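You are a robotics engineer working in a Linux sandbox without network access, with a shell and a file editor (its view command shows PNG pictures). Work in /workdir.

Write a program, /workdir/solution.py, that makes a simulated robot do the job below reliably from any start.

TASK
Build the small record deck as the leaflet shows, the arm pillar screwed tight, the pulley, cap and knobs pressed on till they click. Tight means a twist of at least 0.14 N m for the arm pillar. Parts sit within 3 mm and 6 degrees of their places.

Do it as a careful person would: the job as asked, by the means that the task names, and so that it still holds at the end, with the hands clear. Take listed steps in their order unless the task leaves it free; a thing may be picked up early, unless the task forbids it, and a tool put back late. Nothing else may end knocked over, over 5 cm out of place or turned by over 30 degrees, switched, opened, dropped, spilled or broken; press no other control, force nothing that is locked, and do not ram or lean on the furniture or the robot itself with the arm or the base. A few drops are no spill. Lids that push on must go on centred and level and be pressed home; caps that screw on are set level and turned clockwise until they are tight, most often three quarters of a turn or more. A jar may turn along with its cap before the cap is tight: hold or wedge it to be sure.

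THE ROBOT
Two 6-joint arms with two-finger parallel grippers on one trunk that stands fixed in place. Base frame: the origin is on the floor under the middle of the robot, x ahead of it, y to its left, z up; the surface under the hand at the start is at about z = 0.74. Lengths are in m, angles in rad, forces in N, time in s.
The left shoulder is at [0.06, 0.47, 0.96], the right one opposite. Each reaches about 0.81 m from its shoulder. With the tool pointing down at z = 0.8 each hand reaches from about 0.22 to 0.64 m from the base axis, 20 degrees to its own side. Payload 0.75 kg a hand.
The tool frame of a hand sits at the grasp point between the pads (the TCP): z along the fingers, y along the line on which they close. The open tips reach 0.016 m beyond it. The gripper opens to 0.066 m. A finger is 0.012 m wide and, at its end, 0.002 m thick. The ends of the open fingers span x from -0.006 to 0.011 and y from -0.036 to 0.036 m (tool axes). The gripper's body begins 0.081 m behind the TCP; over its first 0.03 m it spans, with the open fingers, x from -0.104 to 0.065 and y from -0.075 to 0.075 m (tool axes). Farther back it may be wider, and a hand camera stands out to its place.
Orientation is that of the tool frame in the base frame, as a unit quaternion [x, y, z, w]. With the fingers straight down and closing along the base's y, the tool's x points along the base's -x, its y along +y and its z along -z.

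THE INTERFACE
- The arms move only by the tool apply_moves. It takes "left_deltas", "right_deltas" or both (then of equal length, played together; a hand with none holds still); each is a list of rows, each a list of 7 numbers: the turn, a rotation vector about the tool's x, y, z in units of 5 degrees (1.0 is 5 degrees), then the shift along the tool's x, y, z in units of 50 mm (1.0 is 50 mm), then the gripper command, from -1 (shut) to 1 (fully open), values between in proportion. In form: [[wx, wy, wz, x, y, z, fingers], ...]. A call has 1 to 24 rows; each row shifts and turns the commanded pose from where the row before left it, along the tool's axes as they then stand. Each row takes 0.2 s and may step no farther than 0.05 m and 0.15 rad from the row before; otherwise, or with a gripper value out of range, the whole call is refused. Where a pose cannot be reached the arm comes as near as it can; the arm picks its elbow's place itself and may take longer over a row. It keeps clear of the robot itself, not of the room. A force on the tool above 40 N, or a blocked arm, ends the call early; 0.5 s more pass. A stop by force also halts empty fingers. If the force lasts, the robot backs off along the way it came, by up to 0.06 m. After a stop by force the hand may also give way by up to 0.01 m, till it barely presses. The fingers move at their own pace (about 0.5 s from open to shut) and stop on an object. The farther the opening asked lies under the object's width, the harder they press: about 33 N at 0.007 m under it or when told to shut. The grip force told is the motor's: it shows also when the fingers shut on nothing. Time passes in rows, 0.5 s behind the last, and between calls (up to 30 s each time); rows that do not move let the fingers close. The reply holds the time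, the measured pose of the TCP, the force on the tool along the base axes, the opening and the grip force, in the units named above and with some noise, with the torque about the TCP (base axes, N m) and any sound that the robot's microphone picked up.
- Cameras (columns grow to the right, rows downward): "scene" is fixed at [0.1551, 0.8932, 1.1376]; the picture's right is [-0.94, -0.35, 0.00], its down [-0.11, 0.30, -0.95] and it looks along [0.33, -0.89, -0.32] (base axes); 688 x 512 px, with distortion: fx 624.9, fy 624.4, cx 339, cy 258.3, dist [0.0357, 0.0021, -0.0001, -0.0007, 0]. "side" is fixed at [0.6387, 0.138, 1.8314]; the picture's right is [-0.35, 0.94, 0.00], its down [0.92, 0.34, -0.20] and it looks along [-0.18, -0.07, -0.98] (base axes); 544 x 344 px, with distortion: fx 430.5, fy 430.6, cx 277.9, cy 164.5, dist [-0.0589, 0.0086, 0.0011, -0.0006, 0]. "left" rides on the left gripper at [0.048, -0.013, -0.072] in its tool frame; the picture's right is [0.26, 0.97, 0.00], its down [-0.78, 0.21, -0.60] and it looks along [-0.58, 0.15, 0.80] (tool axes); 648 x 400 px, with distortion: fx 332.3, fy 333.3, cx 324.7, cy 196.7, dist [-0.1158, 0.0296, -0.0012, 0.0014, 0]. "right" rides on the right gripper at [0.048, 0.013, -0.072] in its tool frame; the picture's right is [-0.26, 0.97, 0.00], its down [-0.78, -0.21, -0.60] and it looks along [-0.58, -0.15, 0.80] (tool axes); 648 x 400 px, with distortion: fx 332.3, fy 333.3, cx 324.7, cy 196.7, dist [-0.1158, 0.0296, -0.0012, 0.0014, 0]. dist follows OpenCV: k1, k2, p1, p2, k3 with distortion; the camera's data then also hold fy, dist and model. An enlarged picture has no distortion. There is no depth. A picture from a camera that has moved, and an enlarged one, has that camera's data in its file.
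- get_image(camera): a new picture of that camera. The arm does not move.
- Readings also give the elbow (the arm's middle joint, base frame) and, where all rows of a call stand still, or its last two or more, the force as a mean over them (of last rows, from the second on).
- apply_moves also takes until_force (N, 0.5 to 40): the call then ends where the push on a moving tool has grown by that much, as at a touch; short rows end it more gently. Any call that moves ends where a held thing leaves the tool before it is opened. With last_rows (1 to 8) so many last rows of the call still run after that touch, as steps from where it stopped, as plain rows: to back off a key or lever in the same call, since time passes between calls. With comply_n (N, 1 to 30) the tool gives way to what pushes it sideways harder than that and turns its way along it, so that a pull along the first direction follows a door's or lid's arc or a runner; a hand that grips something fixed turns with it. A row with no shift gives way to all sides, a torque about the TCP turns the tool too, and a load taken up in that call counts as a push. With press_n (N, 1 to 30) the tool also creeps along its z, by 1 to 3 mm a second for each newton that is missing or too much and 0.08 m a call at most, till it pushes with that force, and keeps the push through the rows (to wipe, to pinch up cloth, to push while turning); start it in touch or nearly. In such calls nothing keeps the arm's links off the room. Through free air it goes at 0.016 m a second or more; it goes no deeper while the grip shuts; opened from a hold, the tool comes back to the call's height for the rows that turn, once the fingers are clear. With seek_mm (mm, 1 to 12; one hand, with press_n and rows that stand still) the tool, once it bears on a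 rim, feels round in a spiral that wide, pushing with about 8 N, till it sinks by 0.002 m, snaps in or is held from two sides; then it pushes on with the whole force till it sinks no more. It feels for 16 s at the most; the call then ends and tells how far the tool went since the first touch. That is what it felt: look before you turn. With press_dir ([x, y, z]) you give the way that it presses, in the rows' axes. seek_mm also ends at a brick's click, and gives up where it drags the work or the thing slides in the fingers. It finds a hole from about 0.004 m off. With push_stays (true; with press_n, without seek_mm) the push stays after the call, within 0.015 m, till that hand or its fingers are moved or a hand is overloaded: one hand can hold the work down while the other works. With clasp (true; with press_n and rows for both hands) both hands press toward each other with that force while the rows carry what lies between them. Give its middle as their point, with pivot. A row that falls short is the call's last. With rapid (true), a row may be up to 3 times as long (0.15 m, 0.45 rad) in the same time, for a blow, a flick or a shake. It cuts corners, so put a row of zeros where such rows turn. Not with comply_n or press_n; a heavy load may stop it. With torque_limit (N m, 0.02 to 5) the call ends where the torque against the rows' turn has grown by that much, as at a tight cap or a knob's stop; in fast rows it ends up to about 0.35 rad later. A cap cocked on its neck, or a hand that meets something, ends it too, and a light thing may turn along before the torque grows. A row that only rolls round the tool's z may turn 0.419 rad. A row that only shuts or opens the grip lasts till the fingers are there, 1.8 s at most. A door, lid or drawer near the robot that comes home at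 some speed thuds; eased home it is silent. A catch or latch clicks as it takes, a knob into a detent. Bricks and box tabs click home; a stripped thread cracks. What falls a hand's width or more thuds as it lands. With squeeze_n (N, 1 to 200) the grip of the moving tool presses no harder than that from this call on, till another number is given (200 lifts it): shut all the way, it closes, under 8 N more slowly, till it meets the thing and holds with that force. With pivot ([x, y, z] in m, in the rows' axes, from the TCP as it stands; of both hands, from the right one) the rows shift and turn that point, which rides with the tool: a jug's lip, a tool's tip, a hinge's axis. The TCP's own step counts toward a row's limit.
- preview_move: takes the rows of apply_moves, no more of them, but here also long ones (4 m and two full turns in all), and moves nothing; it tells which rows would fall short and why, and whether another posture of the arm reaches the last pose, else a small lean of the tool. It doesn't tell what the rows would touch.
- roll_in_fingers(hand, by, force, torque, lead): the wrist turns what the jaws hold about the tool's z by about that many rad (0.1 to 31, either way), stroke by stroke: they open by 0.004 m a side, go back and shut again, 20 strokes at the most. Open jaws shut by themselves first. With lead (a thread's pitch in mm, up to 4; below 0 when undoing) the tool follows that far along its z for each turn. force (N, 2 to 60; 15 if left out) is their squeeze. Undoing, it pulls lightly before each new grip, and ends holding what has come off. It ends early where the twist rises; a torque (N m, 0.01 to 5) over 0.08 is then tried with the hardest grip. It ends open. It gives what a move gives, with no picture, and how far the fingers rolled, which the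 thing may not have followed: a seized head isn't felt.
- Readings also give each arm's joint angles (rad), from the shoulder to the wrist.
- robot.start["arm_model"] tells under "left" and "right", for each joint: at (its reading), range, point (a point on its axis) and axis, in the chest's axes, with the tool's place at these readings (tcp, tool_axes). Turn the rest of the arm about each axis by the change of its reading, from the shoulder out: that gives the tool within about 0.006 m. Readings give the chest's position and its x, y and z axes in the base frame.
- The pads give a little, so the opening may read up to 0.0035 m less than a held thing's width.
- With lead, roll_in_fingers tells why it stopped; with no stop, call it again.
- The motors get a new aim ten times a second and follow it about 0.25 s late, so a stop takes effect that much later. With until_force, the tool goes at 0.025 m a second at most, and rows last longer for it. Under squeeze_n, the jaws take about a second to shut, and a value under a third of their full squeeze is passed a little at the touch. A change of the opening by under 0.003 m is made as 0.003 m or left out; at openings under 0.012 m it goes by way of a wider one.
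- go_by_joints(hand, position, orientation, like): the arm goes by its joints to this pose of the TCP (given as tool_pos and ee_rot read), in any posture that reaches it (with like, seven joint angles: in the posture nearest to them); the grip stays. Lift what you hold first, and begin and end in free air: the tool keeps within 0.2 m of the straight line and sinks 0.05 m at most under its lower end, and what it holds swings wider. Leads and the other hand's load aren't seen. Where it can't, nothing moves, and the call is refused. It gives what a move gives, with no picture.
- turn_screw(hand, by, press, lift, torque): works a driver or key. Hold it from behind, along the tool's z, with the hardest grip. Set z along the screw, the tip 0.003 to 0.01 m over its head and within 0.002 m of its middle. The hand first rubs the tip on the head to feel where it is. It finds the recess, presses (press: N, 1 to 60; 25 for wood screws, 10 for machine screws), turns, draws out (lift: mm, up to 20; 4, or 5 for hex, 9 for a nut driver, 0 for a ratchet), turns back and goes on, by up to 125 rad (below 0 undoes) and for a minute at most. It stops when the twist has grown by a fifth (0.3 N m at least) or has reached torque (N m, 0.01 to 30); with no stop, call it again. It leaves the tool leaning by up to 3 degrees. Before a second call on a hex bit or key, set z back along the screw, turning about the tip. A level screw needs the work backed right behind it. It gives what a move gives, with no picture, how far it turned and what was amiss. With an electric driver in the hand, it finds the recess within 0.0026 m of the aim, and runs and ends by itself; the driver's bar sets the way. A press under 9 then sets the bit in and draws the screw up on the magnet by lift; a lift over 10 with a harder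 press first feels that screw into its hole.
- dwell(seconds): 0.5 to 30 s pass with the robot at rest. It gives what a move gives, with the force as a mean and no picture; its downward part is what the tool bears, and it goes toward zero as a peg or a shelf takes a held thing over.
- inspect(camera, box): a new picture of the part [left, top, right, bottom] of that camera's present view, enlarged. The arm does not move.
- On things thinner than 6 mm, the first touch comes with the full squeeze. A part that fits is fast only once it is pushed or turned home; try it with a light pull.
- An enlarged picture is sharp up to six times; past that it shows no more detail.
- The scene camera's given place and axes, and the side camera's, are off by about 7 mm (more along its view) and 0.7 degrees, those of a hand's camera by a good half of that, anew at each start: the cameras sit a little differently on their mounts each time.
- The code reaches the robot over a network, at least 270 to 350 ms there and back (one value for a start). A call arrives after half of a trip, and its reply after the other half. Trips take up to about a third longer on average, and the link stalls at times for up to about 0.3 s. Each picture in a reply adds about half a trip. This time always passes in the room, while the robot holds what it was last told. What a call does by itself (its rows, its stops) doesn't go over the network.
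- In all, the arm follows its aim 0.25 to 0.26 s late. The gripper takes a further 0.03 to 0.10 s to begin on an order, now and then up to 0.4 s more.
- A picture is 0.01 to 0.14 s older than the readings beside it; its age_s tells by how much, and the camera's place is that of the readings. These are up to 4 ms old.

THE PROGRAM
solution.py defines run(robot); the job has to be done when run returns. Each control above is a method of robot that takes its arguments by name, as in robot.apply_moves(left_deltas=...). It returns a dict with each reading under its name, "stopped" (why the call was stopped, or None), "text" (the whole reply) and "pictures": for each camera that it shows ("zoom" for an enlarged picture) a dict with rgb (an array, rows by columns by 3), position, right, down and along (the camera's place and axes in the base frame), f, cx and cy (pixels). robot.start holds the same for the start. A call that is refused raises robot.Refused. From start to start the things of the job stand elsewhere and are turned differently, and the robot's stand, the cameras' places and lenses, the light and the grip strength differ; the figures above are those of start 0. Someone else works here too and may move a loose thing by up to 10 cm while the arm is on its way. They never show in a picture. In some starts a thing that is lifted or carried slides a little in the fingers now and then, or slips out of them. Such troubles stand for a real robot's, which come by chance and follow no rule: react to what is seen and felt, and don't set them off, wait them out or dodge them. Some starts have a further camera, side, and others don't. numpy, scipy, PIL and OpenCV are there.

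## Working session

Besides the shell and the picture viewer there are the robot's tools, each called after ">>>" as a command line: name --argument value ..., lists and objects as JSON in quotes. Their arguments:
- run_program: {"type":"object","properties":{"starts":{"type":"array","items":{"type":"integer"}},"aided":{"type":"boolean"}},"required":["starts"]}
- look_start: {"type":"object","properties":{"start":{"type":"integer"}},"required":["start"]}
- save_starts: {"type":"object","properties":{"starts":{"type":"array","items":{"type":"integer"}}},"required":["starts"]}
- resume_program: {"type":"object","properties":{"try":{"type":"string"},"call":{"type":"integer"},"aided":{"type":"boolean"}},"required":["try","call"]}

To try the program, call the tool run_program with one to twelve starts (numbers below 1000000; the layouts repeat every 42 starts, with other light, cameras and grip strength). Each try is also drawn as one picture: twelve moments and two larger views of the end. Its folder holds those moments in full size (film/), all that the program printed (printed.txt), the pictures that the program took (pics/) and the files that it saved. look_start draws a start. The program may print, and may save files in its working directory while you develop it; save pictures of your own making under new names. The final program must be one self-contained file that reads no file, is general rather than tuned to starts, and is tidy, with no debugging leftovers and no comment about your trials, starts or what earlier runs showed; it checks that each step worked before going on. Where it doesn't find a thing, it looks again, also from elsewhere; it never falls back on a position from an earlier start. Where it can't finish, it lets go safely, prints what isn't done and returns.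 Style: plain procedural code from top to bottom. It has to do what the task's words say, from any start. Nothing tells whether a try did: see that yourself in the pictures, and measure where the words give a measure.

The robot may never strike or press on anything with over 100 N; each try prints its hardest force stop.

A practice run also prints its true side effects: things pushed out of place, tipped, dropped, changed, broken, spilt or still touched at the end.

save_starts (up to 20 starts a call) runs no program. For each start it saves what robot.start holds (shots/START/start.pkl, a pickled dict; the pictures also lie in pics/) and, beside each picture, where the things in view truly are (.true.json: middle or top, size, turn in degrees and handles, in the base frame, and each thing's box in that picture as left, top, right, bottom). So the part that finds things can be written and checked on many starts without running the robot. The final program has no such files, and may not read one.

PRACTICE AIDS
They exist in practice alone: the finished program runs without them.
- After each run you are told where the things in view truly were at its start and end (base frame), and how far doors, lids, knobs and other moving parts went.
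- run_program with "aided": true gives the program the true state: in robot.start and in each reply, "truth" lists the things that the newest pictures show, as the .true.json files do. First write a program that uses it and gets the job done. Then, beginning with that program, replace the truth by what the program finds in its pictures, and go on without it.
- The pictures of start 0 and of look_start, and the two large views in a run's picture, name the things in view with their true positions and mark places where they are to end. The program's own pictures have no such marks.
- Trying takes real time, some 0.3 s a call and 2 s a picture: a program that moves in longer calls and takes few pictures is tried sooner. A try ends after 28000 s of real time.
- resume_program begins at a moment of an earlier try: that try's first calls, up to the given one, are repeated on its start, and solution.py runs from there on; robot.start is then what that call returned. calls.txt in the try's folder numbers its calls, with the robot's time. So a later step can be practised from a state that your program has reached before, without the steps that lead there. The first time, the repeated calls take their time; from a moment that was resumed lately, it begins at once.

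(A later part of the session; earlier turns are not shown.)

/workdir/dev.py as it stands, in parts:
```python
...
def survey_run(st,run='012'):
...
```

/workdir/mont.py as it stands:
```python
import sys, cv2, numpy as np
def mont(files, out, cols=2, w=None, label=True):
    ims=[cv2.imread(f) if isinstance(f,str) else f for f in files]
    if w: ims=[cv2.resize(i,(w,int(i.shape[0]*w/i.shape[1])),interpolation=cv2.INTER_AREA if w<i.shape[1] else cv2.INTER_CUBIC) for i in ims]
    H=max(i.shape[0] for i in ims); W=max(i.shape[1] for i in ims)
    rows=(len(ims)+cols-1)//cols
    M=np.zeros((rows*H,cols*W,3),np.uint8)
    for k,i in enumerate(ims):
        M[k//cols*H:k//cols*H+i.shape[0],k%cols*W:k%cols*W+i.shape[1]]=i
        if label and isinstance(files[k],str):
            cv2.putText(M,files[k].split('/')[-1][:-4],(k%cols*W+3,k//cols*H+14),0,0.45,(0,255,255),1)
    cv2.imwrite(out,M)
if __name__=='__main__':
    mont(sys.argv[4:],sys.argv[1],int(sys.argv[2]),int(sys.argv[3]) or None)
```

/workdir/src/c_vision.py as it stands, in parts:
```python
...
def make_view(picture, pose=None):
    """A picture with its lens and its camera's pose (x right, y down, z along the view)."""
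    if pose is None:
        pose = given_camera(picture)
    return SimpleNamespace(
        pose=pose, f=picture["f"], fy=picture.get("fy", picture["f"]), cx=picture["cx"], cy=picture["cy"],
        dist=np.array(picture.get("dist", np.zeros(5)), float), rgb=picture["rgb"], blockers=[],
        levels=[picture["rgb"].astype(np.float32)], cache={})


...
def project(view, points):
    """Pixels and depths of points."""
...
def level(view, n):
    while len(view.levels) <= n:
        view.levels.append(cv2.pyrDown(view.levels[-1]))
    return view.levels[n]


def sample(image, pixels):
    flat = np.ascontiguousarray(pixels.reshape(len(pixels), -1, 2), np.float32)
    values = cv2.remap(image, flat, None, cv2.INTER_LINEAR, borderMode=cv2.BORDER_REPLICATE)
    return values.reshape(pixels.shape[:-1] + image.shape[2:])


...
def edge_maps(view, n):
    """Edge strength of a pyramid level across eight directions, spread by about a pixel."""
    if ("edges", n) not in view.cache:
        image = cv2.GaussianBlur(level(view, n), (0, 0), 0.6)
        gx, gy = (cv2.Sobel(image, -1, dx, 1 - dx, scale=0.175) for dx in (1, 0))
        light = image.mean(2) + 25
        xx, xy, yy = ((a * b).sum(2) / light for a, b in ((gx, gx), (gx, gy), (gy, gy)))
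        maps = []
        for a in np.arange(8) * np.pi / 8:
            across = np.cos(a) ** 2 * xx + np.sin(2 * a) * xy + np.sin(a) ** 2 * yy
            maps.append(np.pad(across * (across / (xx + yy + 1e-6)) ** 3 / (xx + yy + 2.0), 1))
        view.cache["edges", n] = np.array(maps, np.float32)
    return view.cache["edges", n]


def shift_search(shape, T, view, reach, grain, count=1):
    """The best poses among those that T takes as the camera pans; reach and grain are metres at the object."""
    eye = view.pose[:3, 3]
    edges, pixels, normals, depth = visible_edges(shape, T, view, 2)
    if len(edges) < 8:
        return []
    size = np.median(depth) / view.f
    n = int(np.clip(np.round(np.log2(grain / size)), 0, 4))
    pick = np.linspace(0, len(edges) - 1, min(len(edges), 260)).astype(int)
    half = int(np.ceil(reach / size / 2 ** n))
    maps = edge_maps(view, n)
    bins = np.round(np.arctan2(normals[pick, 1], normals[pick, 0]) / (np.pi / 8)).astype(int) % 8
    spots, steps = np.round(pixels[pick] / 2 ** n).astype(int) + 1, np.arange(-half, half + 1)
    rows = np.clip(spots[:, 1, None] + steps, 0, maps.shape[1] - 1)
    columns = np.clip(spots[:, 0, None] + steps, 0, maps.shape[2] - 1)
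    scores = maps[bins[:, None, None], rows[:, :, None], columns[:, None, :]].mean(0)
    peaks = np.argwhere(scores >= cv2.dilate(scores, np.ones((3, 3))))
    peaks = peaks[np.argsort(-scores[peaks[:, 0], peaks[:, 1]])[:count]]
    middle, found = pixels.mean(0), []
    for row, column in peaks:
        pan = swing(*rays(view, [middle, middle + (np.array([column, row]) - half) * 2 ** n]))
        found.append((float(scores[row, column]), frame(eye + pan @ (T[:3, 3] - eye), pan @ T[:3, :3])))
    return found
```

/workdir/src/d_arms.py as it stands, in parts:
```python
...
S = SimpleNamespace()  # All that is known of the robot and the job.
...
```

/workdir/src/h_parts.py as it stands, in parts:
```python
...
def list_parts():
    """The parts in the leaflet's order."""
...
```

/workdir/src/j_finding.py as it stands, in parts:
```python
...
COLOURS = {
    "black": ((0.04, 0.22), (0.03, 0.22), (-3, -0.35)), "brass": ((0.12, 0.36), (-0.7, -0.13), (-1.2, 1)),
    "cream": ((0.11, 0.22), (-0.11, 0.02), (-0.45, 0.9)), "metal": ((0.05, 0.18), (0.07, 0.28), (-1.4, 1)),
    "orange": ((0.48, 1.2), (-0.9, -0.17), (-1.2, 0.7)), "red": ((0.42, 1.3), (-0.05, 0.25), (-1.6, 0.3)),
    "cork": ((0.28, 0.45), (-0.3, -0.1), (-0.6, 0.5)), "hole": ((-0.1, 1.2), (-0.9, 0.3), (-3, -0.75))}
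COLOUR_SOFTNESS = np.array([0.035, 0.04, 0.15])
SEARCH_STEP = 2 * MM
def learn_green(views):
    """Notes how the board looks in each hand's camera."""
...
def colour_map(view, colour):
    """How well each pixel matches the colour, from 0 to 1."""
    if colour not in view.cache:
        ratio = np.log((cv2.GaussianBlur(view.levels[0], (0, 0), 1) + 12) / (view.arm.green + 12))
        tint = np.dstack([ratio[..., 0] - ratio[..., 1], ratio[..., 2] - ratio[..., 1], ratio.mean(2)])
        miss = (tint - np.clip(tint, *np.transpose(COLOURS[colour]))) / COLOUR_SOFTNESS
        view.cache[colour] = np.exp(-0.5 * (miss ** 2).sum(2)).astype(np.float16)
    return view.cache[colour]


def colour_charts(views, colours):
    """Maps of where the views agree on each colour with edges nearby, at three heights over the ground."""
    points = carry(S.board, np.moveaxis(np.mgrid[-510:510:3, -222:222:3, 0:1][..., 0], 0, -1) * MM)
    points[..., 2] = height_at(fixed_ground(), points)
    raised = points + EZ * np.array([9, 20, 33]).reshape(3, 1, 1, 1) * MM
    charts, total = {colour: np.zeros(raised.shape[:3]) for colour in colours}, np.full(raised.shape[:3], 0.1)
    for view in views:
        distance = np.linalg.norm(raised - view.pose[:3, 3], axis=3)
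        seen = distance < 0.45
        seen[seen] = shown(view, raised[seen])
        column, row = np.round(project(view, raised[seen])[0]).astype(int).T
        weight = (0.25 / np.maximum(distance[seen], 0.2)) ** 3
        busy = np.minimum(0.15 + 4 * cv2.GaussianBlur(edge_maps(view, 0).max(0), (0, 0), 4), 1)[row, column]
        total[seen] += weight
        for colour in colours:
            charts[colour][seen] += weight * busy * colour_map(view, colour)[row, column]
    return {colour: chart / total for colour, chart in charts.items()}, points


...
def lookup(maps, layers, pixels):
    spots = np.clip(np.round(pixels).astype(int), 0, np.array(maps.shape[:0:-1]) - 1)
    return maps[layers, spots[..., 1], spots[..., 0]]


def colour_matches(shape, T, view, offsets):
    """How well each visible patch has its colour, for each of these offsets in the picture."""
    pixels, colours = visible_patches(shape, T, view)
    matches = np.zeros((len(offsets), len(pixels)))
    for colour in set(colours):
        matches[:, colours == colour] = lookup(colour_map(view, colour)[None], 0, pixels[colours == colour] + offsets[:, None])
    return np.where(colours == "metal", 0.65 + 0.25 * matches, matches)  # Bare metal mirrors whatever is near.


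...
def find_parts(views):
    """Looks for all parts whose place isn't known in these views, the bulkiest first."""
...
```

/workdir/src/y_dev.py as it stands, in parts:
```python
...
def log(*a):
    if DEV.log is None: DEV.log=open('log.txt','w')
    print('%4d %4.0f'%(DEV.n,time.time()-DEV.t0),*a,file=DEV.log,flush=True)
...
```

```bash
cd /workdir; cat src/k_*.py src/l_*.py src/m_*.py src/y_*.py exp/run_a.py dev.py mk py
```

```text
# ---------------------------------------------------------------- measuring a part from near

GOOD_MERIT = 0.24


def box_round(part, pose, margin):
    return (carry(pose, part.shape.corners)[:, None] + margin * np.r_[np.eye(3), -np.eye(3)]).reshape(-1, 3)


def spread_of(part, pose, shift, turn):
    """The covariance of a twist of the part's pose, from the spreads of its core along and about the axes."""
    return np.linalg.inv(about(pose, part.core.centre, stiffness(shift, turn)))


def examine(part):
    """Looks at a loose part from near and from two sides and fits it afresh; false if it isn't there."""
    place, ground, views = carry(part.pose, part.middle), ground_map(bodies()), []
    arm = min(S.arms, key=lambda arm: norm(place - arm.shoulder))
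    for turn in (-0.7, 0.7):
        T = viewpoint(arm, ground, place, 0.14 + part.radius, turn + S.random.uniform(-0.25, 0.25), 0.55)
        views += [] if T is None else [look_from(arm, T, box_round(part, part.pose, 0.015))]
    foot = carry(part.pose, part.core.centre) - EZ * 0.012
    fit = search_part(part, views, [foot], 10 * MM)
    note('examine', part, fit, views)
    part.pose = fit.pose if fit and fit.merit > GOOD_MERIT else None
    return part.pose is not None


def measure(part, expected, view, spread):
    """The part's pose as this view shows it, or None if it isn't near the expected one."""
    fit = fit_near(part.shape, expected, view, (spread + spread.T) / 2)
    fit.merit = judge(part, fit.pose, [view])
    note('measure', part, fit, [view], expected)
    return fit.pose if fit.merit > GOOD_MERIT else None


def measure_grasp(arm, view, loose=1.0):
    """Fits the held part between the fingers, which keep it centred and square but let it slide and turn."""
    part, axes = arm.held, view.tool[:3, :3]
    expected, turned = view.tool @ arm.grasp, np.kron(np.eye(2), axes)
    spread = turned @ np.diag(np.r_[np.array([2, 0.4, 2]) * MM, np.array([1.2, 5, 1.2]) * DEG] ** 2) @ turned.T
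    if part.name == "arm":
        spread[3:, 3:] += np.outer(expected[:3, 2], expected[:3, 2]) * (5 * DEG) ** 2
    spread = np.linalg.inv(about(expected, inv(arm.grasp)[:3, 3], np.linalg.inv(spread * loose ** 2)))
    bare = SimpleNamespace(**{**vars(view), "blockers": view.blockers[:1]})
    pose = measure(part, expected, bare, spread)
    if pose is not None:
        arm.grasp = inv(view.tool) @ pose
    return pose is not None


def check_grasp(arm, loose=1.0):
    """Makes sure that the part is still in the hand, and finds how it sits there."""
    if abs(arm.gap + 1.5 * MM - arm.width) > 5 * MM:
        raise Setback("it is not between the fingers")
    view = shot(arm, box_round(arm.held, true_tool(arm) @ arm.grasp, 4 * MM * loose))
    if not (measure_grasp(arm, view, loose) or measure_grasp(arm, view, 3 * loose)):
        raise Setback("it is not seen between the fingers")


# ---------------------------------------------------------------- picking up and putting down

def backed(T, distance):
    return shifted(T, -distance * T[:3, 2])


def grip(part, move):
    """Takes hold of the part as planned, after a last look from just before it."""
    arm, planned = move.arm, pose_of(part)
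    arm.opening = min(FULL_GAP, move.width + move.room)
    go(arm, backed(move.tool, BACK_OFF))
    view = facing(shot(arm, box_round(part, planned, 8 * MM)), bodies([part])[2:])
    pose = measure(part, planned, view, spread_of(part, planned, np.array([2.5, 2.5, 1.2]) * MM, 0.03))
    if pose is None:
        raise Setback("it is no longer where it was")
    tool = pose @ inv(planned) @ move.tool
    must(glide(arm, backed(tool, 0.017)))
    close_in(arm, tool, PAD_POINTS[1], tool[:3, 2], 0.013, 0.2 * move.room)
    must(glide(arm, backed(tool, 0.002), stride=0.008))
    close_in(arm, tool, PAD_POINTS[1], tool[:3, 2], -0.002, 1.2 * MM)
    middle = carry(inv(true_tool(arm)) @ pose @ inv(move.part_in_hand), PAD_POINTS[1])
    set_fingers(arm, 0)
    arm.held, arm.width = part, move.width
    arm.grasp = shifted(move.part_in_hand, (middle - PAD_POINTS[1]) * (1, 0, 1))
    note('closed', part, None, [], np.r_[arm.gap, middle - PAD_POINTS[1]] * 1000)


def pick_up(part, move):
    grip(part, move)
    part.pose, part.mounted = None, False
    must(glide(move.arm, shifted(true_tool(move.arm), EZ * 0.025), stride=0.008))
    check_grasp(move.arm)


def let_go(arm):
    """Opens the fingers and draws them back."""
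    tool = true_tool(arm)
    set_fingers(arm, arm.width + FINGER_ROOM)
    arm.held = None
    glide(arm, backed(tool, BACK_OFF), stride=0.008, free=False)


def put_down(arm, tool):
    part, pose = arm.held, tool @ arm.grasp
    go(arm, shifted(tool, EZ * 0.025))
    check_grasp(arm)
    tool = pose @ inv(arm.grasp)
    must(glide(arm, shifted(tool, EZ * 0.003), stride=0.008))
    for _ in range(3):
        short = miss_of(arm, tool, np.zeros(3), -EZ)[1]
        if short < -1.5 * MM or force_on(arm)[2] > 5.5:
            break
        must(nudge(arm, np.zeros(3), -EZ * (short + 2 * MM), -EZ, free=False))
    part.pose = shifted(true_tool(arm) @ arm.grasp, -EZ * miss_of(arm, tool, np.zeros(3), -EZ)[1])
    note('down', part, None, [], np.r_[(true_tool(arm)[:3, 3] - tool[:3, 3]) * 1000, force_on(arm)])
    let_go(arm)


# ---------------------------------------------------------------- mounting

def measure_base(part, view):
    """Where the part's base stands as seen from the hand, in the frame in which the hand's pose is reckoned."""
    found = sight_plinth(view, [(other.shape, pose_of(other)) for other in S.parts if other.mounted])
    pose = plinth_pose()
    if not found:
        raise Setback("the plinth is not where it was")
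    if part.base:
        base = part_named(part.base)
        spread = spread_of(base, pose_of(base), 0.6 * MM, np.array([0.7, 0.7, 1.2]) * DEG)
        pose = measure(base, pose_of(base), facing(view, bodies([base])[2:]), spread)
        if pose is None:
            raise Setback("the %s is not where it was" % base.label)
    return true_tool(view.arm, view.q) @ inv(view.tool) @ pose


def nearest_seat(part, base, pose):
    """Among the poses that count as seated on this base, the one turned most like the given pose."""
    seats = base @ part.seat @ part.symmetries
    seat = seats[(seats[:, :3, :3] * pose[:3, :3]).sum((1, 2)).argmax()]
    return seat @ frame(R=rot(EZ * rotvec(seat[:3, :3].T @ pose[:3, :3]) * part.round))


def line_up(arm, tool):
    """Brings the held part to just before its seat; returns the tool's pose at the seat, the way in and the point
    of the part that goes first, in the tool's frame."""
    part = arm.held
    way = base_pose(part)[:3, :3] @ part.way
    go(arm, shifted(tool, -way * (part.depth + 0.008) + EZ * 0.01))
    check_grasp(arm)
    for last in (False, True):
        view = shot(arm)
        base = measure_base(part, view)
        if last and not measure_grasp(arm, view, 0.4):
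            check_grasp(arm)
        tool, way = nearest_seat(part, base, true_tool(arm) @ arm.grasp) @ inv(arm.grasp), base[:3, :3] @ part.way
        if not last or norm(twist_between(true_tool(arm), tool)[3:]) > 2 * DEG:
            must(glide(arm, shifted(tool, -way * (part.depth + 0.008) + (EZ + way * way[2] ** 2) * 0.002), stride=0.006))
    mouths = np.array([part.mouth, 2 * part.middle - part.mouth][:1 + part.two_faced])
    mouth = carry(arm.grasp, mouths[(carry(tool @ arm.grasp, mouths) @ way).argmax()])
    close_in(arm, tool, mouth, way, part.depth + 1.5 * MM, 0.7 * MM)
    return tool, way, mouth


def slide_in(arm, tool, way, mouth):
    """Slides the part toward its seat in short steps; returns how far short of it it has come to rest."""
    depth = arm.held.depth
    aim, short = depth + 1 * MM, miss_of(arm, tool, mouth, way)[1]
    while aim > -3 * MM and short - aim < 5 * MM:
        aim = max(min(aim, short) - (3.5 if short > depth - 4 * MM else 6) * MM, -3 * MM)
        across = miss_of(arm, tool, mouth, way)[0]
        must(nudge(arm, mouth, across * (0.8 if short > depth - 2 * MM else 0.3) + way * (short - aim), way, free=False))
        across, short = miss_of(arm, tool, mouth, way)
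        note('slide', arm.held, None, [], np.r_[np.r_[aim, short, across] * 1000, force_on(arm)])
    return short


def feel_in(arm, tool, way, mouth):
    """Lets the arm feel round for the hole; returns how far short of its seat the part is then."""
    send_rows(arm, np.zeros((4, 6)), press_n=9, seek_mm=4, press_dir=[float(v) for v in way @ true_tool(arm)[:3, :3]])
    guess_command(arm)
    across, short = miss_of(arm, tool, mouth, way)
    note('seek', arm.held, None, [], (np.r_[short, across] * 1000, force_on(arm), S.reading["text"].splitlines()[-2:]))
    return short


def install(arm, tool):
    part = arm.held
    tool, way, mouth = line_up(arm, tool)
    short = slide_in(arm, tool, way, mouth)
    if short > part.depth - 4 * MM:
        short = feel_in(arm, tool, way, mouth)
    if short > part.depth - 4 * MM:
        glide(arm, shifted(tool, -way * (part.depth + 0.006)), free=False)
        raise Setback("it did not go on")
    part.pose = inv(plinth_pose()) @ nearest_seat(part, base_pose(part), true_tool(arm) @ arm.grasp)
    part.mounted = True
    let_go(arm)
    loosen_plinth(0.5 * MM, 0.15 * DEG)


def seat_error(part):
    """Looks at a mounted part: how far it is short of its seat, how far to the side of it, and how much turned."""
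    arm = min(S.arms, key=lambda arm: norm(pose_of(part)[:3, 3] - arm.shoulder))
    T = viewpoint(arm, ground_map(bodies()), carry(pose_of(part), part.middle), 0.13 + part.radius,
                  S.random.uniform(-0.6, 0.6), 0.9)
    if T is None:
        raise Setback("it cannot be seen")
    whole = look_from(arm, T)
    base = measure_base(part, whole)
    seat, way = nearest_seat(part, base, pose_of(part)), base[:3, :3] @ part.way
    view = facing(shot(arm, box_round(part, seat, 8 * MM)), bodies([part])[2:])
    spread = spread_of(part, seat, 0.6 * MM, 1.5 * DEG)
    spread[:3, :3] += np.outer(way, way) * (4 * MM) ** 2
    pose = measure(part, seat, view, spread)
    if pose is None:
        part.pose, part.mounted = None, False
        raise Setback("it is not on its seat")
    error = twist_between(pose, nearest_seat(part, base, pose))
    part.pose = inv(plinth_pose()) @ base_pose(part) @ inv(base) @ pose
    note('seated', part, None, [], (inv(base) @ pose)[:3, 3] * 1000)
    return error[:3] @ way, norm(np.cross(error[:3], way)), norm(error[3:])


def press_home(part):
    """Presses on the part's top with the shut finger tips till it clicks, or with all due force."""
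    top, ground = carry(pose_of(part), EZ * part.shape.corners[:, 2].max()), ground_map(bodies([part]))
    options = []
    for arm in S.arms:
        turns = [tool_turned(heading(top - arm.shoulder) + turn, tilt) @ rot(EZ * roll) for tilt in GRASP_TILTS[:9]
                 for turn in np.arange(-0.9, 1, 0.3) for roll in (0, 2.6, -2.6)]
        tips = [FINGER_TIP - EX * np.clip(30 * R[2, 0], -5, 5) * MM for R in turns]
        tools = np.array([frame(top - R @ tip, R) for R, tip in zip(turns, tips)])
        costs = tool_costs(arm, shifted_down(tools), 0, ground, -EZ * 0.02) + 0.1 * np.abs(reading_for(arm, tools[0]) - arm.q).max()
        options.append((costs.min(), arm, tools[costs.argmin()], tips[costs.argmin()]))
    cost, arm, tool, tip = min(options, key=lambda option: option[0])
    if not np.isfinite(cost):
        raise Setback("it cannot be reached for pressing")
    arm.opening, clicks = 0, S.clicks
    go(arm, shifted(tool, EZ * 0.018))
    must(glide(arm, shifted(tool, EZ * 0.006), stride=0.008))
    close_in(arm, tool, tip, -EZ, 2.5 * MM, 1.5 * MM)
    slack = force_on(arm) * (1, 1, 0)
    for _ in range(9):
        force = force_on(arm)
        if S.clicks > clicks or force[2] > 33 or S.reading["stopped"]:
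            break
        push(arm, (0.5 * (force - slack) * (1, 1, 0) * (force[2] > 6) - EZ * min(11, 35 - force[2])) / STIFFNESS)
        note('press', part, None, [], np.r_[force_on(arm), (true_tool(arm)[:3, 3] - tool[:3, 3]) * 1000])
    glide(arm, shifted(tool, EZ * 0.025), free=False)
    loosen_plinth(0.5 * MM, 0.15 * DEG)
    return S.clicks > clicks


def shifted_down(tools):
    return moved(tools, -EZ * 2 * MM)


# ---------------------------------------------------------------- screwing

def plan_stroke(part):
    """The grasp that lets a hand turn the mounted part farthest clockwise in one stroke."""
    pose, ground, count = pose_of(part), ground_map(bodies([part])), len(part.symmetries)
    tools, best = pose @ part.symmetries[::-1] @ part.grasps.poses[:, None], None
    for arm in S.arms:
        costs = tool_costs(arm, tools.reshape(-1, 4, 4), part.grasps.widths[0] + FINGER_ROOM, ground, -EZ * 0.005)
        fine, joints = costs.reshape(-1, count) < 0.45, joints_for(arm, tools)
        linked = fine & np.roll(fine, -1, 1) & (np.abs(np.roll(joints, -1, 1) - joints).max(2) < 0.45)
        runs = np.cumprod([np.roll(linked, -n, 1) for n in range(count // 2)], axis=0).sum(0)
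        worth = runs * (1.2 - tools[:, :, 2, 2] - 3 * part.grasps.costs[:, None])
        grasp, first = np.unravel_index(worth.argmax(), worth.shape)
        if runs[grasp, first] > 1 and (best is None or worth.max() > best.worth):
            best = SimpleNamespace(arm=arm, tool=tools[grasp, first], width=part.grasps.widths[0], room=FINGER_ROOM,
                                   part_in_hand=inv(tools[grasp, first]) @ pose, worth=worth.max(),
                                   angle=runs[grasp, first] * 2 * np.pi / count)
    return best


def turned_about(T, point, angle):
    return frame(point, rot(EZ * angle)) @ frame(-point) @ T


def screw_tight(part):
    move = plan_stroke(part)
    if move is None:
        raise Setback("there is no room to turn it")
    note('stroke', part, None, [], (move.arm.name, move.angle / DEG, angle_between(move.tool[:3, 2], -EZ) / DEG))
    grip(part, move)
    arm = move.arm
    first = true_tool(arm)
    axis = carry(first @ arm.grasp, np.zeros(3))
    for stroke in range(int(np.ceil(8 * np.pi / move.angle))):
        poses = [turned_about(shifted(first, -EZ * 1.5 * MM), axis, -angle) for angle in np.linspace(0, move.angle, 13)]
        for piece_ in (poses[1:5], poses[5:9], poses[9:]):
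            must(follow(arm, np.array([reading_for(arm, T) for T in piece_]), free=False))
            moment = np.array(S.reading[arm.name + "_moment"])
            note('turn', part, None, [], np.r_[stroke, moment @ true_tool(arm)[:3, 2], moment, force_on(arm), true_tool(arm)[2, 3] * 1000 - first[2, 3] * 1000, arm.gap * 1000])
        set_fingers(arm, move.width + FINGER_ROOM)
        must(follow(arm, np.array([reading_for(arm, shifted(T, EZ * 1.5 * MM)) for T in poses[::-1]])))
        view = shot(arm, box_round(part, pose_of(part), 3 * MM))
        note('screwed', part, None, [view], [(t['centre'], t['yaw']) for t in true_of('pillar')])
        set_fingers(arm, 0)
    let_go(arm)
    return True


# ---------------------------------------------------------------- the job

def locate(part):
    """Makes sure where a loose part lies; if it has gone, looks round its last place and then everywhere."""
    for radius in (0.13, 0.25, None, None):
        if part.pose is not None:
            part.last_seen = part.pose[:3, 3]
            if examine(part):
                return
        near = None if radius is None else part.last_seen
        find_parts(survey(table_points(near, radius)))
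    raise Setback("it cannot be found")


def advance(part):
    """Takes the next step toward having the part in its place."""
    holder = next((arm for arm in S.arms if arm.held is part), None)
    if holder:
        goal = plan_place(holder, part.places)
        if goal is None:
            raise Setback("there is no place for it")
        (install if goal[1] else put_down)(holder, goal[0])
    elif not part.mounted:
        locate(part)
        move = plan_pick(part)
        if move is None:
            raise Setback("no hand can bring it to its place")
        note('plan', part, None, [], (move.arm.name, round(angle_between(part.grasps.poses[move.grasp][:3, 2], -EZ) / DEG), round(move.own_cost, 2), round(move.cost, 2)))
        part.places, part.clicks = move.places, S.clicks
        pick_up(part, move)
    else:
        short, aside, turned = seat_error(part)
        note('error', part, None, [], np.array([short * 1000, aside * 1000, turned / DEG]))
        if part.fastening == "click" and not part.fastened:
            part.fastened = S.clicks > part.clicks or press_home(part)
            if not part.fastened:
                raise Setback("it has not clicked")
        elif part.fastening == "screw" and not part.fastened:
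            part.fastened = screw_tight(part)
        else:
            part.done = True


def recover(part):
    """After a setback: backs the hands off and finds out whether the part is still held."""
    for arm in S.arms:
        if np.abs(arm.q - PARKED).max() > 0.1:
            if arm.held and abs(arm.gap + 1.5 * MM - arm.width) > 5 * MM:
                part.last_seen, arm.held = true_tool(arm)[:3, 3], None
            glide(arm, shifted(true_tool(arm), EZ * 0.02), free=False)


def mount(part):
    for _ in range(4):
        try:
            while not part.done:
                advance(part)
            return True
        except Setback as reason:
            print("%s: %s" % (part.label, reason))
            note('SETBACK', part, None, [], reason)
            recover(part)
    return False


# ================================================================ development hooks
import pickle, time, traceback, os
np.set_printoptions(precision=2,suppress=True,linewidth=220)
U6=np.r_[[1000]*3,[57.3]*3]
DEV=SimpleNamespace(views=[],calls=[],n=0,k=0,last_truth=None,log=None,t0=time.time())
class Spy:
    def __init__(s,r): s.r=r; s.start=r.start; s.Refused=r.Refused
    def __getattr__(s,name):
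        def call(**k):
            DEV.n+=1; r=getattr(s.r,name)(**k)
            DEV.calls.append((name,k,{a:b for a,b in r.items() if a!='pictures'}))
            if r.get('truth'): DEV.last_truth=r['truth']
            extra=[l for l in r.get('text','').split('\n') if l and not l.startswith(('left','right','t:','chest'))]
            if name not in('get_image','inspect') and (r.get('stopped') or any(w in r['text'] for w in('heard','reach'))): log('  !',name,r.get('stopped'),' | '.join(extra)[:300])
            return r
        return call
def log(*a):
    if DEV.log is None: DEV.log=open('log.txt','w')
    print('%4d %4.0f'%(DEV.n,time.time()-DEV.t0),*a,file=DEV.log,flush=True)
def dev_draw(view,items,scale=1):
    img=np.ascontiguousarray(view.rgb[:,:,::-1])
    for k,(shape,T) in enumerate(items):
        e,px,n,d=visible_edges(shape,T,view,7)
        for p in px: cv2.circle(img,(int(p[0]*16),int(p[1]*16)),14,[(0,255,0),(255,0,255),(0,255,255),(255,255,0)][k%4],-1,cv2.LINE_AA,4)
    return img
def dev_pack(v):
    d={k:x for k,x in vars(v).items() if k not in('levels','cache','arm','blockers','carried','rgb')}
    d['png']=cv2.imencode('.png',v.rgb)[1]; d['arm']=v.arm.name; d['gap']=v.arm.gap
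    return d
def note(what,part,fit,views,more=None):
    DEV.k+=1; s=''
    if fit is not None:
        s='merit %.2f edge %.2f n %d'%(getattr(fit,'merit',0),fit.score,fit.count)
        if what=='measure' or what=='plinth': s+=' moved %s'%(twist_between(more,fit.pose)*U6); more=None
        else: s+=' at %s axis %s'%(carry(fit.pose,part.middle)*1000,fit.pose[:3,2])
    name=part.name if part else 'plinth'
    for i,v in enumerate(views):
        os.makedirs('n',exist_ok=True)
        cv2.imwrite('n/%03d_%s_%s%d.jpg'%(DEV.k,what,name,i),dev_draw(v,[(SHAPES[name],fit.pose)] if fit else []))
    if views: pickle.dump(dict(views=[dict(dev_pack(v),blockers=v.blockers) for v in views],pose=fit and fit.pose,name=name,green=views[0].arm.__dict__.get('green')),open('n/%03d.pkl'%DEV.k,'wb'))
    log('#%d'%DEV.k,what,name,s,'' if more is None else more)
def dev_dump(**more):
    pickle.dump(dict(views=[dev_pack(v) for v in DEV.views],calls=DEV.calls,n0=DEV.n-len(DEV.calls),cal=S.calibration,doubt=S.doubt,
        mounts={a.name:(a.mount,a.given_mount) for a in S.arms},**more),open('dev.pkl','wb'))
def checkpoint(tag):
    robot=S.robot; S.robot=None; reading=S.reading; S.reading={k:v for k,v in reading.items() if k!='pictures'}
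    for seen in S.sightings: seen.rgb=None
    pickle.dump((vars(S),DEV.n),open('ck_%s.pkl'%tag,'wb')); S.robot=robot; log('CHECKPOINT',tag,DEV.n)
def restore(robot,path):
    d,DEV.n=pickle.load(open(path,'rb')); vars(S).update(d); S.robot=robot
    old=S.parts; S.parts=list_parts()
    for a,b in zip(old,S.parts):
        b.pose,b.mounted=a.pose,a.mounted
        for arm in S.arms:
            if arm.held is a: arm.held=b
    if 'left_tool_pos' in robot.start: take_reading(robot.start)
def true_of(label):
    return [t for t in (DEV.last_truth or []) if label.split()[-1] in t['name']]
def run(robot):
    robot=Spy(robot); start_up(robot)
    try:
        DEV.views+=look_round(); log('survey',len(DEV.views))
        learn_green(DEV.views); S.parts=list_parts(); find_parts(DEV.views)
        log(*['%s %.2f'%(p.name,p.fit.merit) for p in S.parts]); dev_dump(board=S.board)
        for n,part in enumerate(S.parts):
            take_reading(robot.dwell(seconds=0.5)); checkpoint('%d%s'%(n,part.name))
            if not mount(part): print('FAILED',part.label); break
    except Exception: log(traceback.format_exc()); print('CRASH')
    dev_dump(board=S.board)
import os, glob, pickle, json, sys, time
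ROOT=os.path.dirname(os.path.abspath(__file__)) if '__file__' in globals() and 'dev.py' in __file__ else '/workdir'
def source(): return ''.join(open(f).read() for f in sorted(glob.glob('/workdir/src/[a-w]_*.py')))
exec(compile(source(),'lib','exec'))
np.set_printoptions(precision=3,suppress=True,linewidth=200)
from mont import mont
def draw(view,items,scale=1,crop=None):
    img=np.ascontiguousarray(view.rgb[:,:,::-1]); 
    if scale!=1: img=cv2.resize(img,None,fx=scale,fy=scale,interpolation=cv2.INTER_CUBIC)
    allp=[]
    for k,(shape,T) in enumerate(items):
        e,px,n,d=visible_edges(shape,T,view,3/scale)
        px=(px+0.5)*scale-0.5; allp.append(px)
        for p in px: cv2.circle(img,(int(p[0]*16),int(p[1]*16)),8,[(0,255,0),(255,0,255),(0,255,255),(255,255,0)][k%4],-1,cv2.LINE_AA,4)
    if crop and len(allp[0]):
        lo=np.maximum(allp[0].min(0)-crop,0).astype(int); hi=(allp[0].max(0)+crop).astype(int); img=img[lo[1]:hi[1],lo[0]:hi[0]]
    return img
def fitsz(img,w,h):
    s=min(w/img.shape[1],h/img.shape[0]); return cv2.resize(img,None,fx=s,fy=s,interpolation=cv2.INTER_AREA if s<1 else cv2.INTER_CUBIC)
NAMES={'deck plinth':'plinth','idler wheel':'idler','platter spindle':'spindle','deck platter':'platter','record weight':'weight','arm rest':'rest','tone arm':'arm','counterweight':'counterweight','headshell':'headshell','motor pulley':'pulley','arm pillar':'pillar','pivot cap':'cap','deck knob':'knob'}
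def true_pose(t):
    n=NAMES[t['name']]; R=rot(EZ*t['yaw']*DEG); c=np.array(t['centre'])
    if n=='plinth': return frame([c[0],c[1],0.75+PLINTH_TOP],R)
    if n=='counterweight': R=R@rot(EX*np.pi/2)
    s=SHAPES[n].corners; return frame(c-R@(s.min(0)+s.max(0))/2,R)
class FakeRobot: pass
def load(run):
    """offline state from a run's dev.pkl"""
    import glob
    d=pickle.load(open(f'/workdir/runs/{run}/dev.pkl','rb'))
    S.board,S.parts,S.arms=None,[],[]
    for n,name in enumerate(('left','right')):
        S.arms.append(SimpleNamespace(name=name,shoulder=SHOULDERS[name],held=None,grasp=None,opening=FULL_GAP,gap=0.066,state=slice(n*len(ARM_SPREADS),(n+1)*len(ARM_SPREADS)),mount=d['mounts'][name][0],given_mount=d['mounts'][name][1]))
    views=[]
    for p in d['views']:
        p=dict(p); rgb=cv2.imdecode(p.pop('png'),1); arm=S.arms[p.pop('arm')=='right']
        v=SimpleNamespace(**p,rgb=rgb,levels=[rgb.astype(np.float32)],cache={},arm=arm)
        v.carried=[(fingers(v.gap),np.eye(4))]; place_view(v,v.tool); views.append(v)
    S.calibration,S.doubt=d['cal'],d['doubt']; S.prior=(S.calibration.copy(),S.doubt); S.sightings=[]
    return d,views
U6=np.r_[[1000]*3,[57.3]*3]
SURVEYS=(2,3,5,6,7,9,10,11,13,14,15,16)
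def survey_run(st,run='012'):
    d,views=load(f'{run}_start{st}'); S.board=d['board']
    th={}
    for f in glob.glob(f'/workdir/shots/{st%42}/pics/*.true.json'):
        for t in json.load(open(f))['things']: th[(t['name'],tuple(t['centre']))]=t
    th=list(th.values()); B=[t for t in th if 'board' in t['name']][0]; P=[t for t in th if t['name']=='deck plinth'][0]
    off=np.r_[(plinth_pose()[:3,3]-P['centre'])[:2],S.board[2,3]-0.75]
    S.random=np.random.default_rng(0)
    truth=[dict(t,name=NAMES[t['name']],centre=np.array(t['centre'])+off,T=shifted(true_pose(t),off)) for t in th if t['name'] in NAMES and t['name']!='deck plinth']
    return views,truth,(S.board[:3,3]-off-B['centre'])[:2]*1000,off*1000
#!/bin/bash
# mk [extra.py]: builds solution.py from the sources; with an argument adds the dev hooks and that file
cd /workdir
if [ -n "$1" ]; then cat src/[a-w]_*.py src/y_dev.py "$@" > solution.py; else cat src/[a-w]_*.py > solution.py; fi
python3 -m pyflakes solution.py 2>/dev/null | head; python3 -c "import ast;ast.parse(open('solution.py').read())"; wc -l solution.py
#!/bin/bash
cd /workdir; rm -f tmp/a.png; PYTHONPATH=/workdir:$PYTHONPATH OPENBLAS_NUM_THREADS=1 exec python3 "$@"
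```

```bash
cd /workdir; cat exp/d6.py; cat runs/015_start16/printed.txt; dmesg 2>/dev/null | tail -5; cat /sys/fs/cgroup/memory.events /sys/fs/cgroup/memory.max /sys/fs/cgroup/memory.peak 2>/dev/null; /usr/bin/time -v ./py exp/d6.py 2 2>&1 | egrep -v "^\s+(Average|Page|Swaps|File|Socket|Signals|Vol|Invol|Major|Minor|Exit)"
```

```text
from dev import *
run=os.environ.get('RUN','012')
for st in map(int,sys.argv[1:]):
    views,truth,e,off=survey_run(st,run); t0=time.time(); S.parts=list_parts()
    learn_green(views); find_parts(views); out=[]; ims=[]
    for p in S.parts:
        if p.fit is None: out.append(p.name[:4]+' NONE'); continue
        c=carry(p.fit.pose,p.middle); t=min([t for t in truth if t['name']==p.name],key=lambda t:norm(t['centre']-c)); d=norm(t['centre']-c)*1000
        tilt=angle_between(p.fit.pose[:3,2],EZ)/DEG; tt=abs(tilt-90) if p.name=='counterweight' else min(tilt,180-tilt) if p.name=='idler' else tilt
        bad=d>6 or abs(tt-t['tilt'])>12 or (p.name in('headshell','arm') and abs(wrap(heading(p.fit.pose[:3,0])-t['yaw']*DEG))>0.2)
        out.append('%s %.2f'%(p.name[:4],p.fit.merit)+(' [BAD %.0fmm %d/%d]'%(d,tt,t['tilt']) if bad else ''))
    print(st,'%.0fs'%(time.time()-t0),' '.join(out),flush=True)
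bash: line 215: /usr/bin/time: No such file or directory
```

```bash
cd /workdir; cat > exp/mem.py <<'E'
from dev import *
import resource, cProfile, pstats
rss=lambda: resource.getrusage(resource.RUSAGE_SELF).ru_maxrss//1024
print('import',rss())
views,truth,e,off=survey_run(int(sys.argv[1]),'012'); print('views',len(views),rss())
t0=time.time(); S.parts=list_parts(); print('parts',rss(),time.time()-t0)
learn_green(views); 
pr=cProfile.Profile(); pr.enable(); find_parts(views); pr.disable(); print('found',rss(),time.time()-t0)
pstats.Stats(pr).sort_stats('cumtime').print_stats(22)
E
./py exp/mem.py 2 | cut -c1-130; ulimit -a | egrep "mem|proc"; ps aux | head -20 | cut -c1-150
```

```text
import 85
views 30 213
parts 217 1.4708020687103271
found 712 69.185218334198
         21347555 function calls in 67.673 seconds

   Ordered by: cumulative time
   List reduced from 263 to 22 due to restriction <22>

   ncalls  tottime  percall  cumtime  percall filename:lineno(function)
        1    0.011    0.011   67.673   67.673 lib:1597(find_parts)
       13    0.004    0.000   53.390    4.107 lib:1581(search_part)
       76    2.945    0.039   41.677    0.548 lib:1512(pose_guesses)
    12225    2.434    0.000   22.570    0.002 lib:353(visible_edges)
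    68604    7.279    0.000   14.586    0.000 lib:320(hidden)
     9558    2.521    0.000   14.145    0.001 lib:1488(colour_matches)
        1    0.583    0.583   14.062   14.062 lib:1446(colour_charts)
      120    0.007    0.000    9.971    0.083 lib:1556(refine)
    12600    1.990    0.000    9.932    0.001 lib:1436(colour_map)
      631    0.270    0.000    9.419    0.015 lib:424(fit_pose)
    23140    0.344    0.000    9.336    0.000 lib:345(unblocked)
   975616    8.949    0.000    8.949    0.000 {method 'reduce' of 'numpy.ufunc' objects}
     9558    0.347    0.000    8.193    0.001 lib:1474(visible_patches)
     5097    0.011    0.000    8.142    0.002 lib:429(<genexpr>)
     3178    0.181    0.000    8.131    0.003 lib:397(edge_terms)
    10915    0.157    0.000    6.532    0.001 lib:1117(shown)
   610420    0.338    0.000    5.808    0.000 {method 'sum' of 'numpy.ndarray' objects}
    72572    3.752    0.000    5.572    0.000 lib:278(project)
      120    0.017    0.000    5.211    0.043 lib:1540(judge)
    21437    2.098    0.000    4.957    0.000 lib:1483(lookup)


max locked memory           (kbytes, -l) 8192
max memory size             (kbytes, -m) unlimited
max user processes                  (-u) 15873
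virtual memory              (kbytes, -v) unlimited
USER       PID %CPU %MEM    VSZ   RSS TTY      STAT START   TIME COMMAND
root         1  0.3  0.3  65612 13520 ?        S<Ll 00:37   0:39 /process_api --firecracker-init --addr 0.0.0.0:2024 --max-ws-buffer-size 32768 --bloc
root         2  0.0  0.0      0     0 ?        S    00:37   0:00 [kthreadd]
root         3  0.0  0.0      0     0 ?        S    00:37   0:00 [pool_workqueue_release]
root         4  0.0  0.0      0     0 ?        I<   00:37   0:00 [kworker/R-rcu_gp]
root         5  0.0  0.0      0     0 ?        I<   00:37   0:00 [kworker/R-sync_wq]
root         6  0.0  0.0      0     0 ?        I<   00:37   0:00 [kworker/R-kvfree_rcu_reclaim]
root         7  0.0  0.0      0     0 ?        I<   00:37   0:00 [kworker/R-slub_flushwq]
root         8  0.0  0.0      0     0 ?        I<   00:37   0:00 [kworker/R-netns]
root        10  0.0  0.0      0     0 ?        I<   00:37   0:00 [kworker/0:0H-kblockd]
root        13  0.0  0.0      0     0 ?        I<   00:37   0:00 [kworker/R-mm_percpu_wq]
root        14  0.0  0.0      0     0 ?        S    00:37   0:00 [ksoftirqd/0]
root        15  0.0  0.0      0     0 ?        I    00:37   0:01 [rcu_preempt]
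root        16  0.0  0.0      0     0 ?        S    00:37   0:00 [rcu_exp_par_gp_kthread_worker/0]
root        17  0.0  0.0      0     0 ?        S    00:37   0:00 [rcu_exp_gp_kthread_worker]
root        18  0.0  0.0      0     0 ?        S    00:37   0:00 [migration/0]
root        19  0.0  0.0      0     0 ?        I<   00:37   0:00 [kworker/R-vmap_drain]
root        20  0.0  0.0      0     0 ?        I<   00:37   0:00 [kworker/R-vmap_drain_helpers]
root        21  0.0  0.0      0     0 ?        S    00:37   0:00 [cpuhp/0]
root        22  0.0  0.0      0     0 ?        S    00:37   0:00 [cpuhp/1]
```

```bash
cd /workdir; python3 - <<'E'
import re
def sub(f,a,b,n=1):
    s=open(f).read(); assert s.count(a)>=1,(f,a); open(f,'w').write(s.replace(a,b))
sub('src/c_vision.py','levels=[picture["rgb"].astype(np.float32)]','levels=[np.ascontiguousarray(picture["rgb"], np.uint8)]')
sub('src/c_vision.py','return values.reshape(pixels.shape[:-1] + image.shape[2:])','return values.reshape(pixels.shape[:-1] + image.shape[2:]).astype(np.float32)')
sub('src/c_vision.py','cv2.GaussianBlur(level(view, n), (0, 0), 0.6)','cv2.GaussianBlur(level(view, n).astype(np.float32), (0, 0), 0.6)')
sub('src/c_vision.py','np.array(maps, np.float32)','np.array(maps, np.float16)')
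sub('src/c_vision.py','columns[:, None, :]].mean(0)','columns[:, None, :]].mean(0, dtype=np.float32)')
sub('src/j_finding.py','''    """How well each pixel matches the colour, from 0 to 1."""
    if colour not in view.cache:
        ratio = np.log((cv2.GaussianBlur(view.levels[0], (0, 0), 1) + 12) / (view.arm.green + 12))
        tint = np.dstack([ratio[..., 0] - ratio[..., 1], ratio[..., 2] - ratio[..., 1], ratio.mean(2)])
        miss = (tint - np.clip(tint, *np.transpose(COLOURS[colour]))) / COLOUR_SOFTNESS
        view.cache[colour] = np.exp(-0.5 * (miss ** 2).sum(2)).astype(np.float16)
''','''    """How well each pixel of the half-size picture matches the colour, from 0 to 1."""
    if colour not in view.cache:
        red, green, blue = cv2.split(np.log((level(view, 1) + np.float32(12)) / (view.arm.green + 12)))
        tints = (red - green, blue - green, (red + green + blue) / 3)
        miss = sum(((tint - np.clip(tint, *span)) / soft) ** 2
                   for tint, span, soft in zip(tints, COLOURS[colour], COLOUR_SOFTNESS))
        view.cache[colour] = np.exp(-0.5 * miss).astype(np.float16)
''')
sub('src/j_finding.py','COLOUR_SOFTNESS = np.array([0.035, 0.04, 0.15])','COLOUR_SOFTNESS = (0.035, 0.04, 0.15)')
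sub('src/j_finding.py','''        column, row = np.round(project(view, raised[seen])[0]).astype(int).T''','''        column, row = np.round(project(view, raised[seen])[0] / 2).astype(int).T''')
sub('src/j_finding.py','''np.minimum(0.15 + 4 * cv2.GaussianBlur(edge_maps(view, 0).max(0), (0, 0), 4), 1)[row, column]''','''np.minimum(0.15 + 2.5 * cv2.GaussianBlur(edge_maps(view, 1).astype(np.float32).max(0), (0, 0), 2), 1)[row, column]''')
sub('src/j_finding.py','''    return maps[layers, spots[..., 1], spots[..., 0]]''','''    return maps[layers, spots[..., 1], spots[..., 0]].astype(np.float32)''')
sub('src/j_finding.py','''0, pixels[colours == colour] + offsets[:, None])''','''0, (pixels[colours == colour] + offsets[:, None]) / 2)''')
sub('dev.py','levels=[rgb.astype(np.float32)]','levels=[rgb]')
E
echo "def note(*a,**k): pass" >> dev.py
./py exp/mem.py 2 | cut -c1-130 | head -16; (./py exp/d6.py 2 3 5 6 7 9 > tmp/o1.txt &  ./py exp/d6.py 10 11 13 14 15 16 > tmp/o2.txt; wait); cat tmp/o1.txt tmp/o2.txt
```

```text
import 86
views 30 124
parts 129 1.5934178829193115
found 275 59.619850635528564
         21840373 function calls in 57.985 seconds

   Ordered by: cumulative time
   List reduced from 258 to 22 due to restriction <22>

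   ncalls  tottime  percall  cumtime  percall filename:lineno(function)
        1    0.004    0.004   57.985   57.985 lib:1598(find_parts)
       13    0.004    0.000   52.243    4.019 lib:1582(search_part)
       76    2.889    0.038   40.837    0.537 lib:1513(pose_guesses)
    12658    2.400    0.000   21.810    0.002 lib:353(visible_edges)
    68073    6.915    0.000   14.043    0.000 lib:320(hidden)
     9881    2.497    0.000   13.052    0.001 lib:1489(colour_matches)
2 47s pull 0.71 idle 0.67 spin 0.61 plat 0.60 [BAD 7mm 1/0] rest 0.54 pill 0.62 arm 0.62 cap 0.69 head 0.59 coun 0.57 weig 0.77 knob 0.58 [BAD 6mm 35/36] knob 0.56
3 50s pull 0.65 idle 0.62 spin 0.61 plat 0.73 rest 0.48 pill 0.64 arm 0.51 cap 0.67 head 0.60 coun 0.55 weig 0.51 knob 0.46 knob 0.40
5 53s pull 0.65 idle 0.78 spin 0.66 plat 0.70 rest 0.40 pill 0.57 arm 0.54 cap 0.67 head 0.58 coun 0.58 weig 0.61 knob 0.58 knob 0.48
6 50s pull 0.58 idle 0.71 spin 0.60 plat 0.68 rest 0.42 pill 0.47 arm 0.44 cap 0.49 head 0.45 coun 0.38 [BAD 6mm 88/0] weig 0.55 knob 0.47 knob 0.46
7 49s pull 0.51 idle 0.72 spin 0.57 plat 0.63 rest 0.45 pill 0.50 arm 0.54 cap 0.61 head 0.51 coun 0.37 weig 0.57 knob 0.36 knob 0.29
9 55s pull 0.47 idle 0.53 spin 0.52 plat 0.70 rest 0.48 pill 0.61 arm 0.57 cap 0.72 head 0.60 coun 0.58 weig 0.67 knob 0.50 knob 0.44
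10 48s pull 0.48 idle 0.73 spin 0.57 plat 0.72 rest 0.43 pill 0.36 arm 0.52 cap 0.38 head 0.42 coun 0.47 weig 0.49 knob 0.37 knob 0.33
11 54s pull 0.61 idle 0.73 spin 0.65 plat 0.72 rest 0.46 pill 0.65 arm 0.58 cap 0.64 head 0.57 coun 0.64 weig 0.75 knob 0.35 knob 0.34
13 53s pull 0.60 idle 0.51 spin 0.43 plat 0.70 rest 0.47 pill 0.54 arm 0.54 cap 0.59 head 0.45 coun 0.42 weig 0.59 knob 0.53 knob 0.41
14 47s pull 0.55 idle 0.70 spin 0.64 plat 0.69 rest 0.41 pill 0.41 arm 0.47 cap 0.54 head 0.57 coun 0.40 weig 0.47 knob 0.42 knob 0.34
15 50s pull 0.58 idle 0.73 spin 0.66 plat 0.68 rest 0.52 pill 0.53 arm 0.59 cap 0.64 head 0.58 coun 0.55 weig 0.64 knob 0.75 knob 0.46
16 54s pull 0.68 idle 0.63 spin 0.61 plat 0.73 rest 0.46 pill 0.57 arm 0.51 cap 0.54 head 0.63 coun 0.48 weig 0.65 knob 0.41 knob 0.32
```

```bash
cd /workdir; ./mk exp/run_a.py
```

```text
2048 solution.py
```

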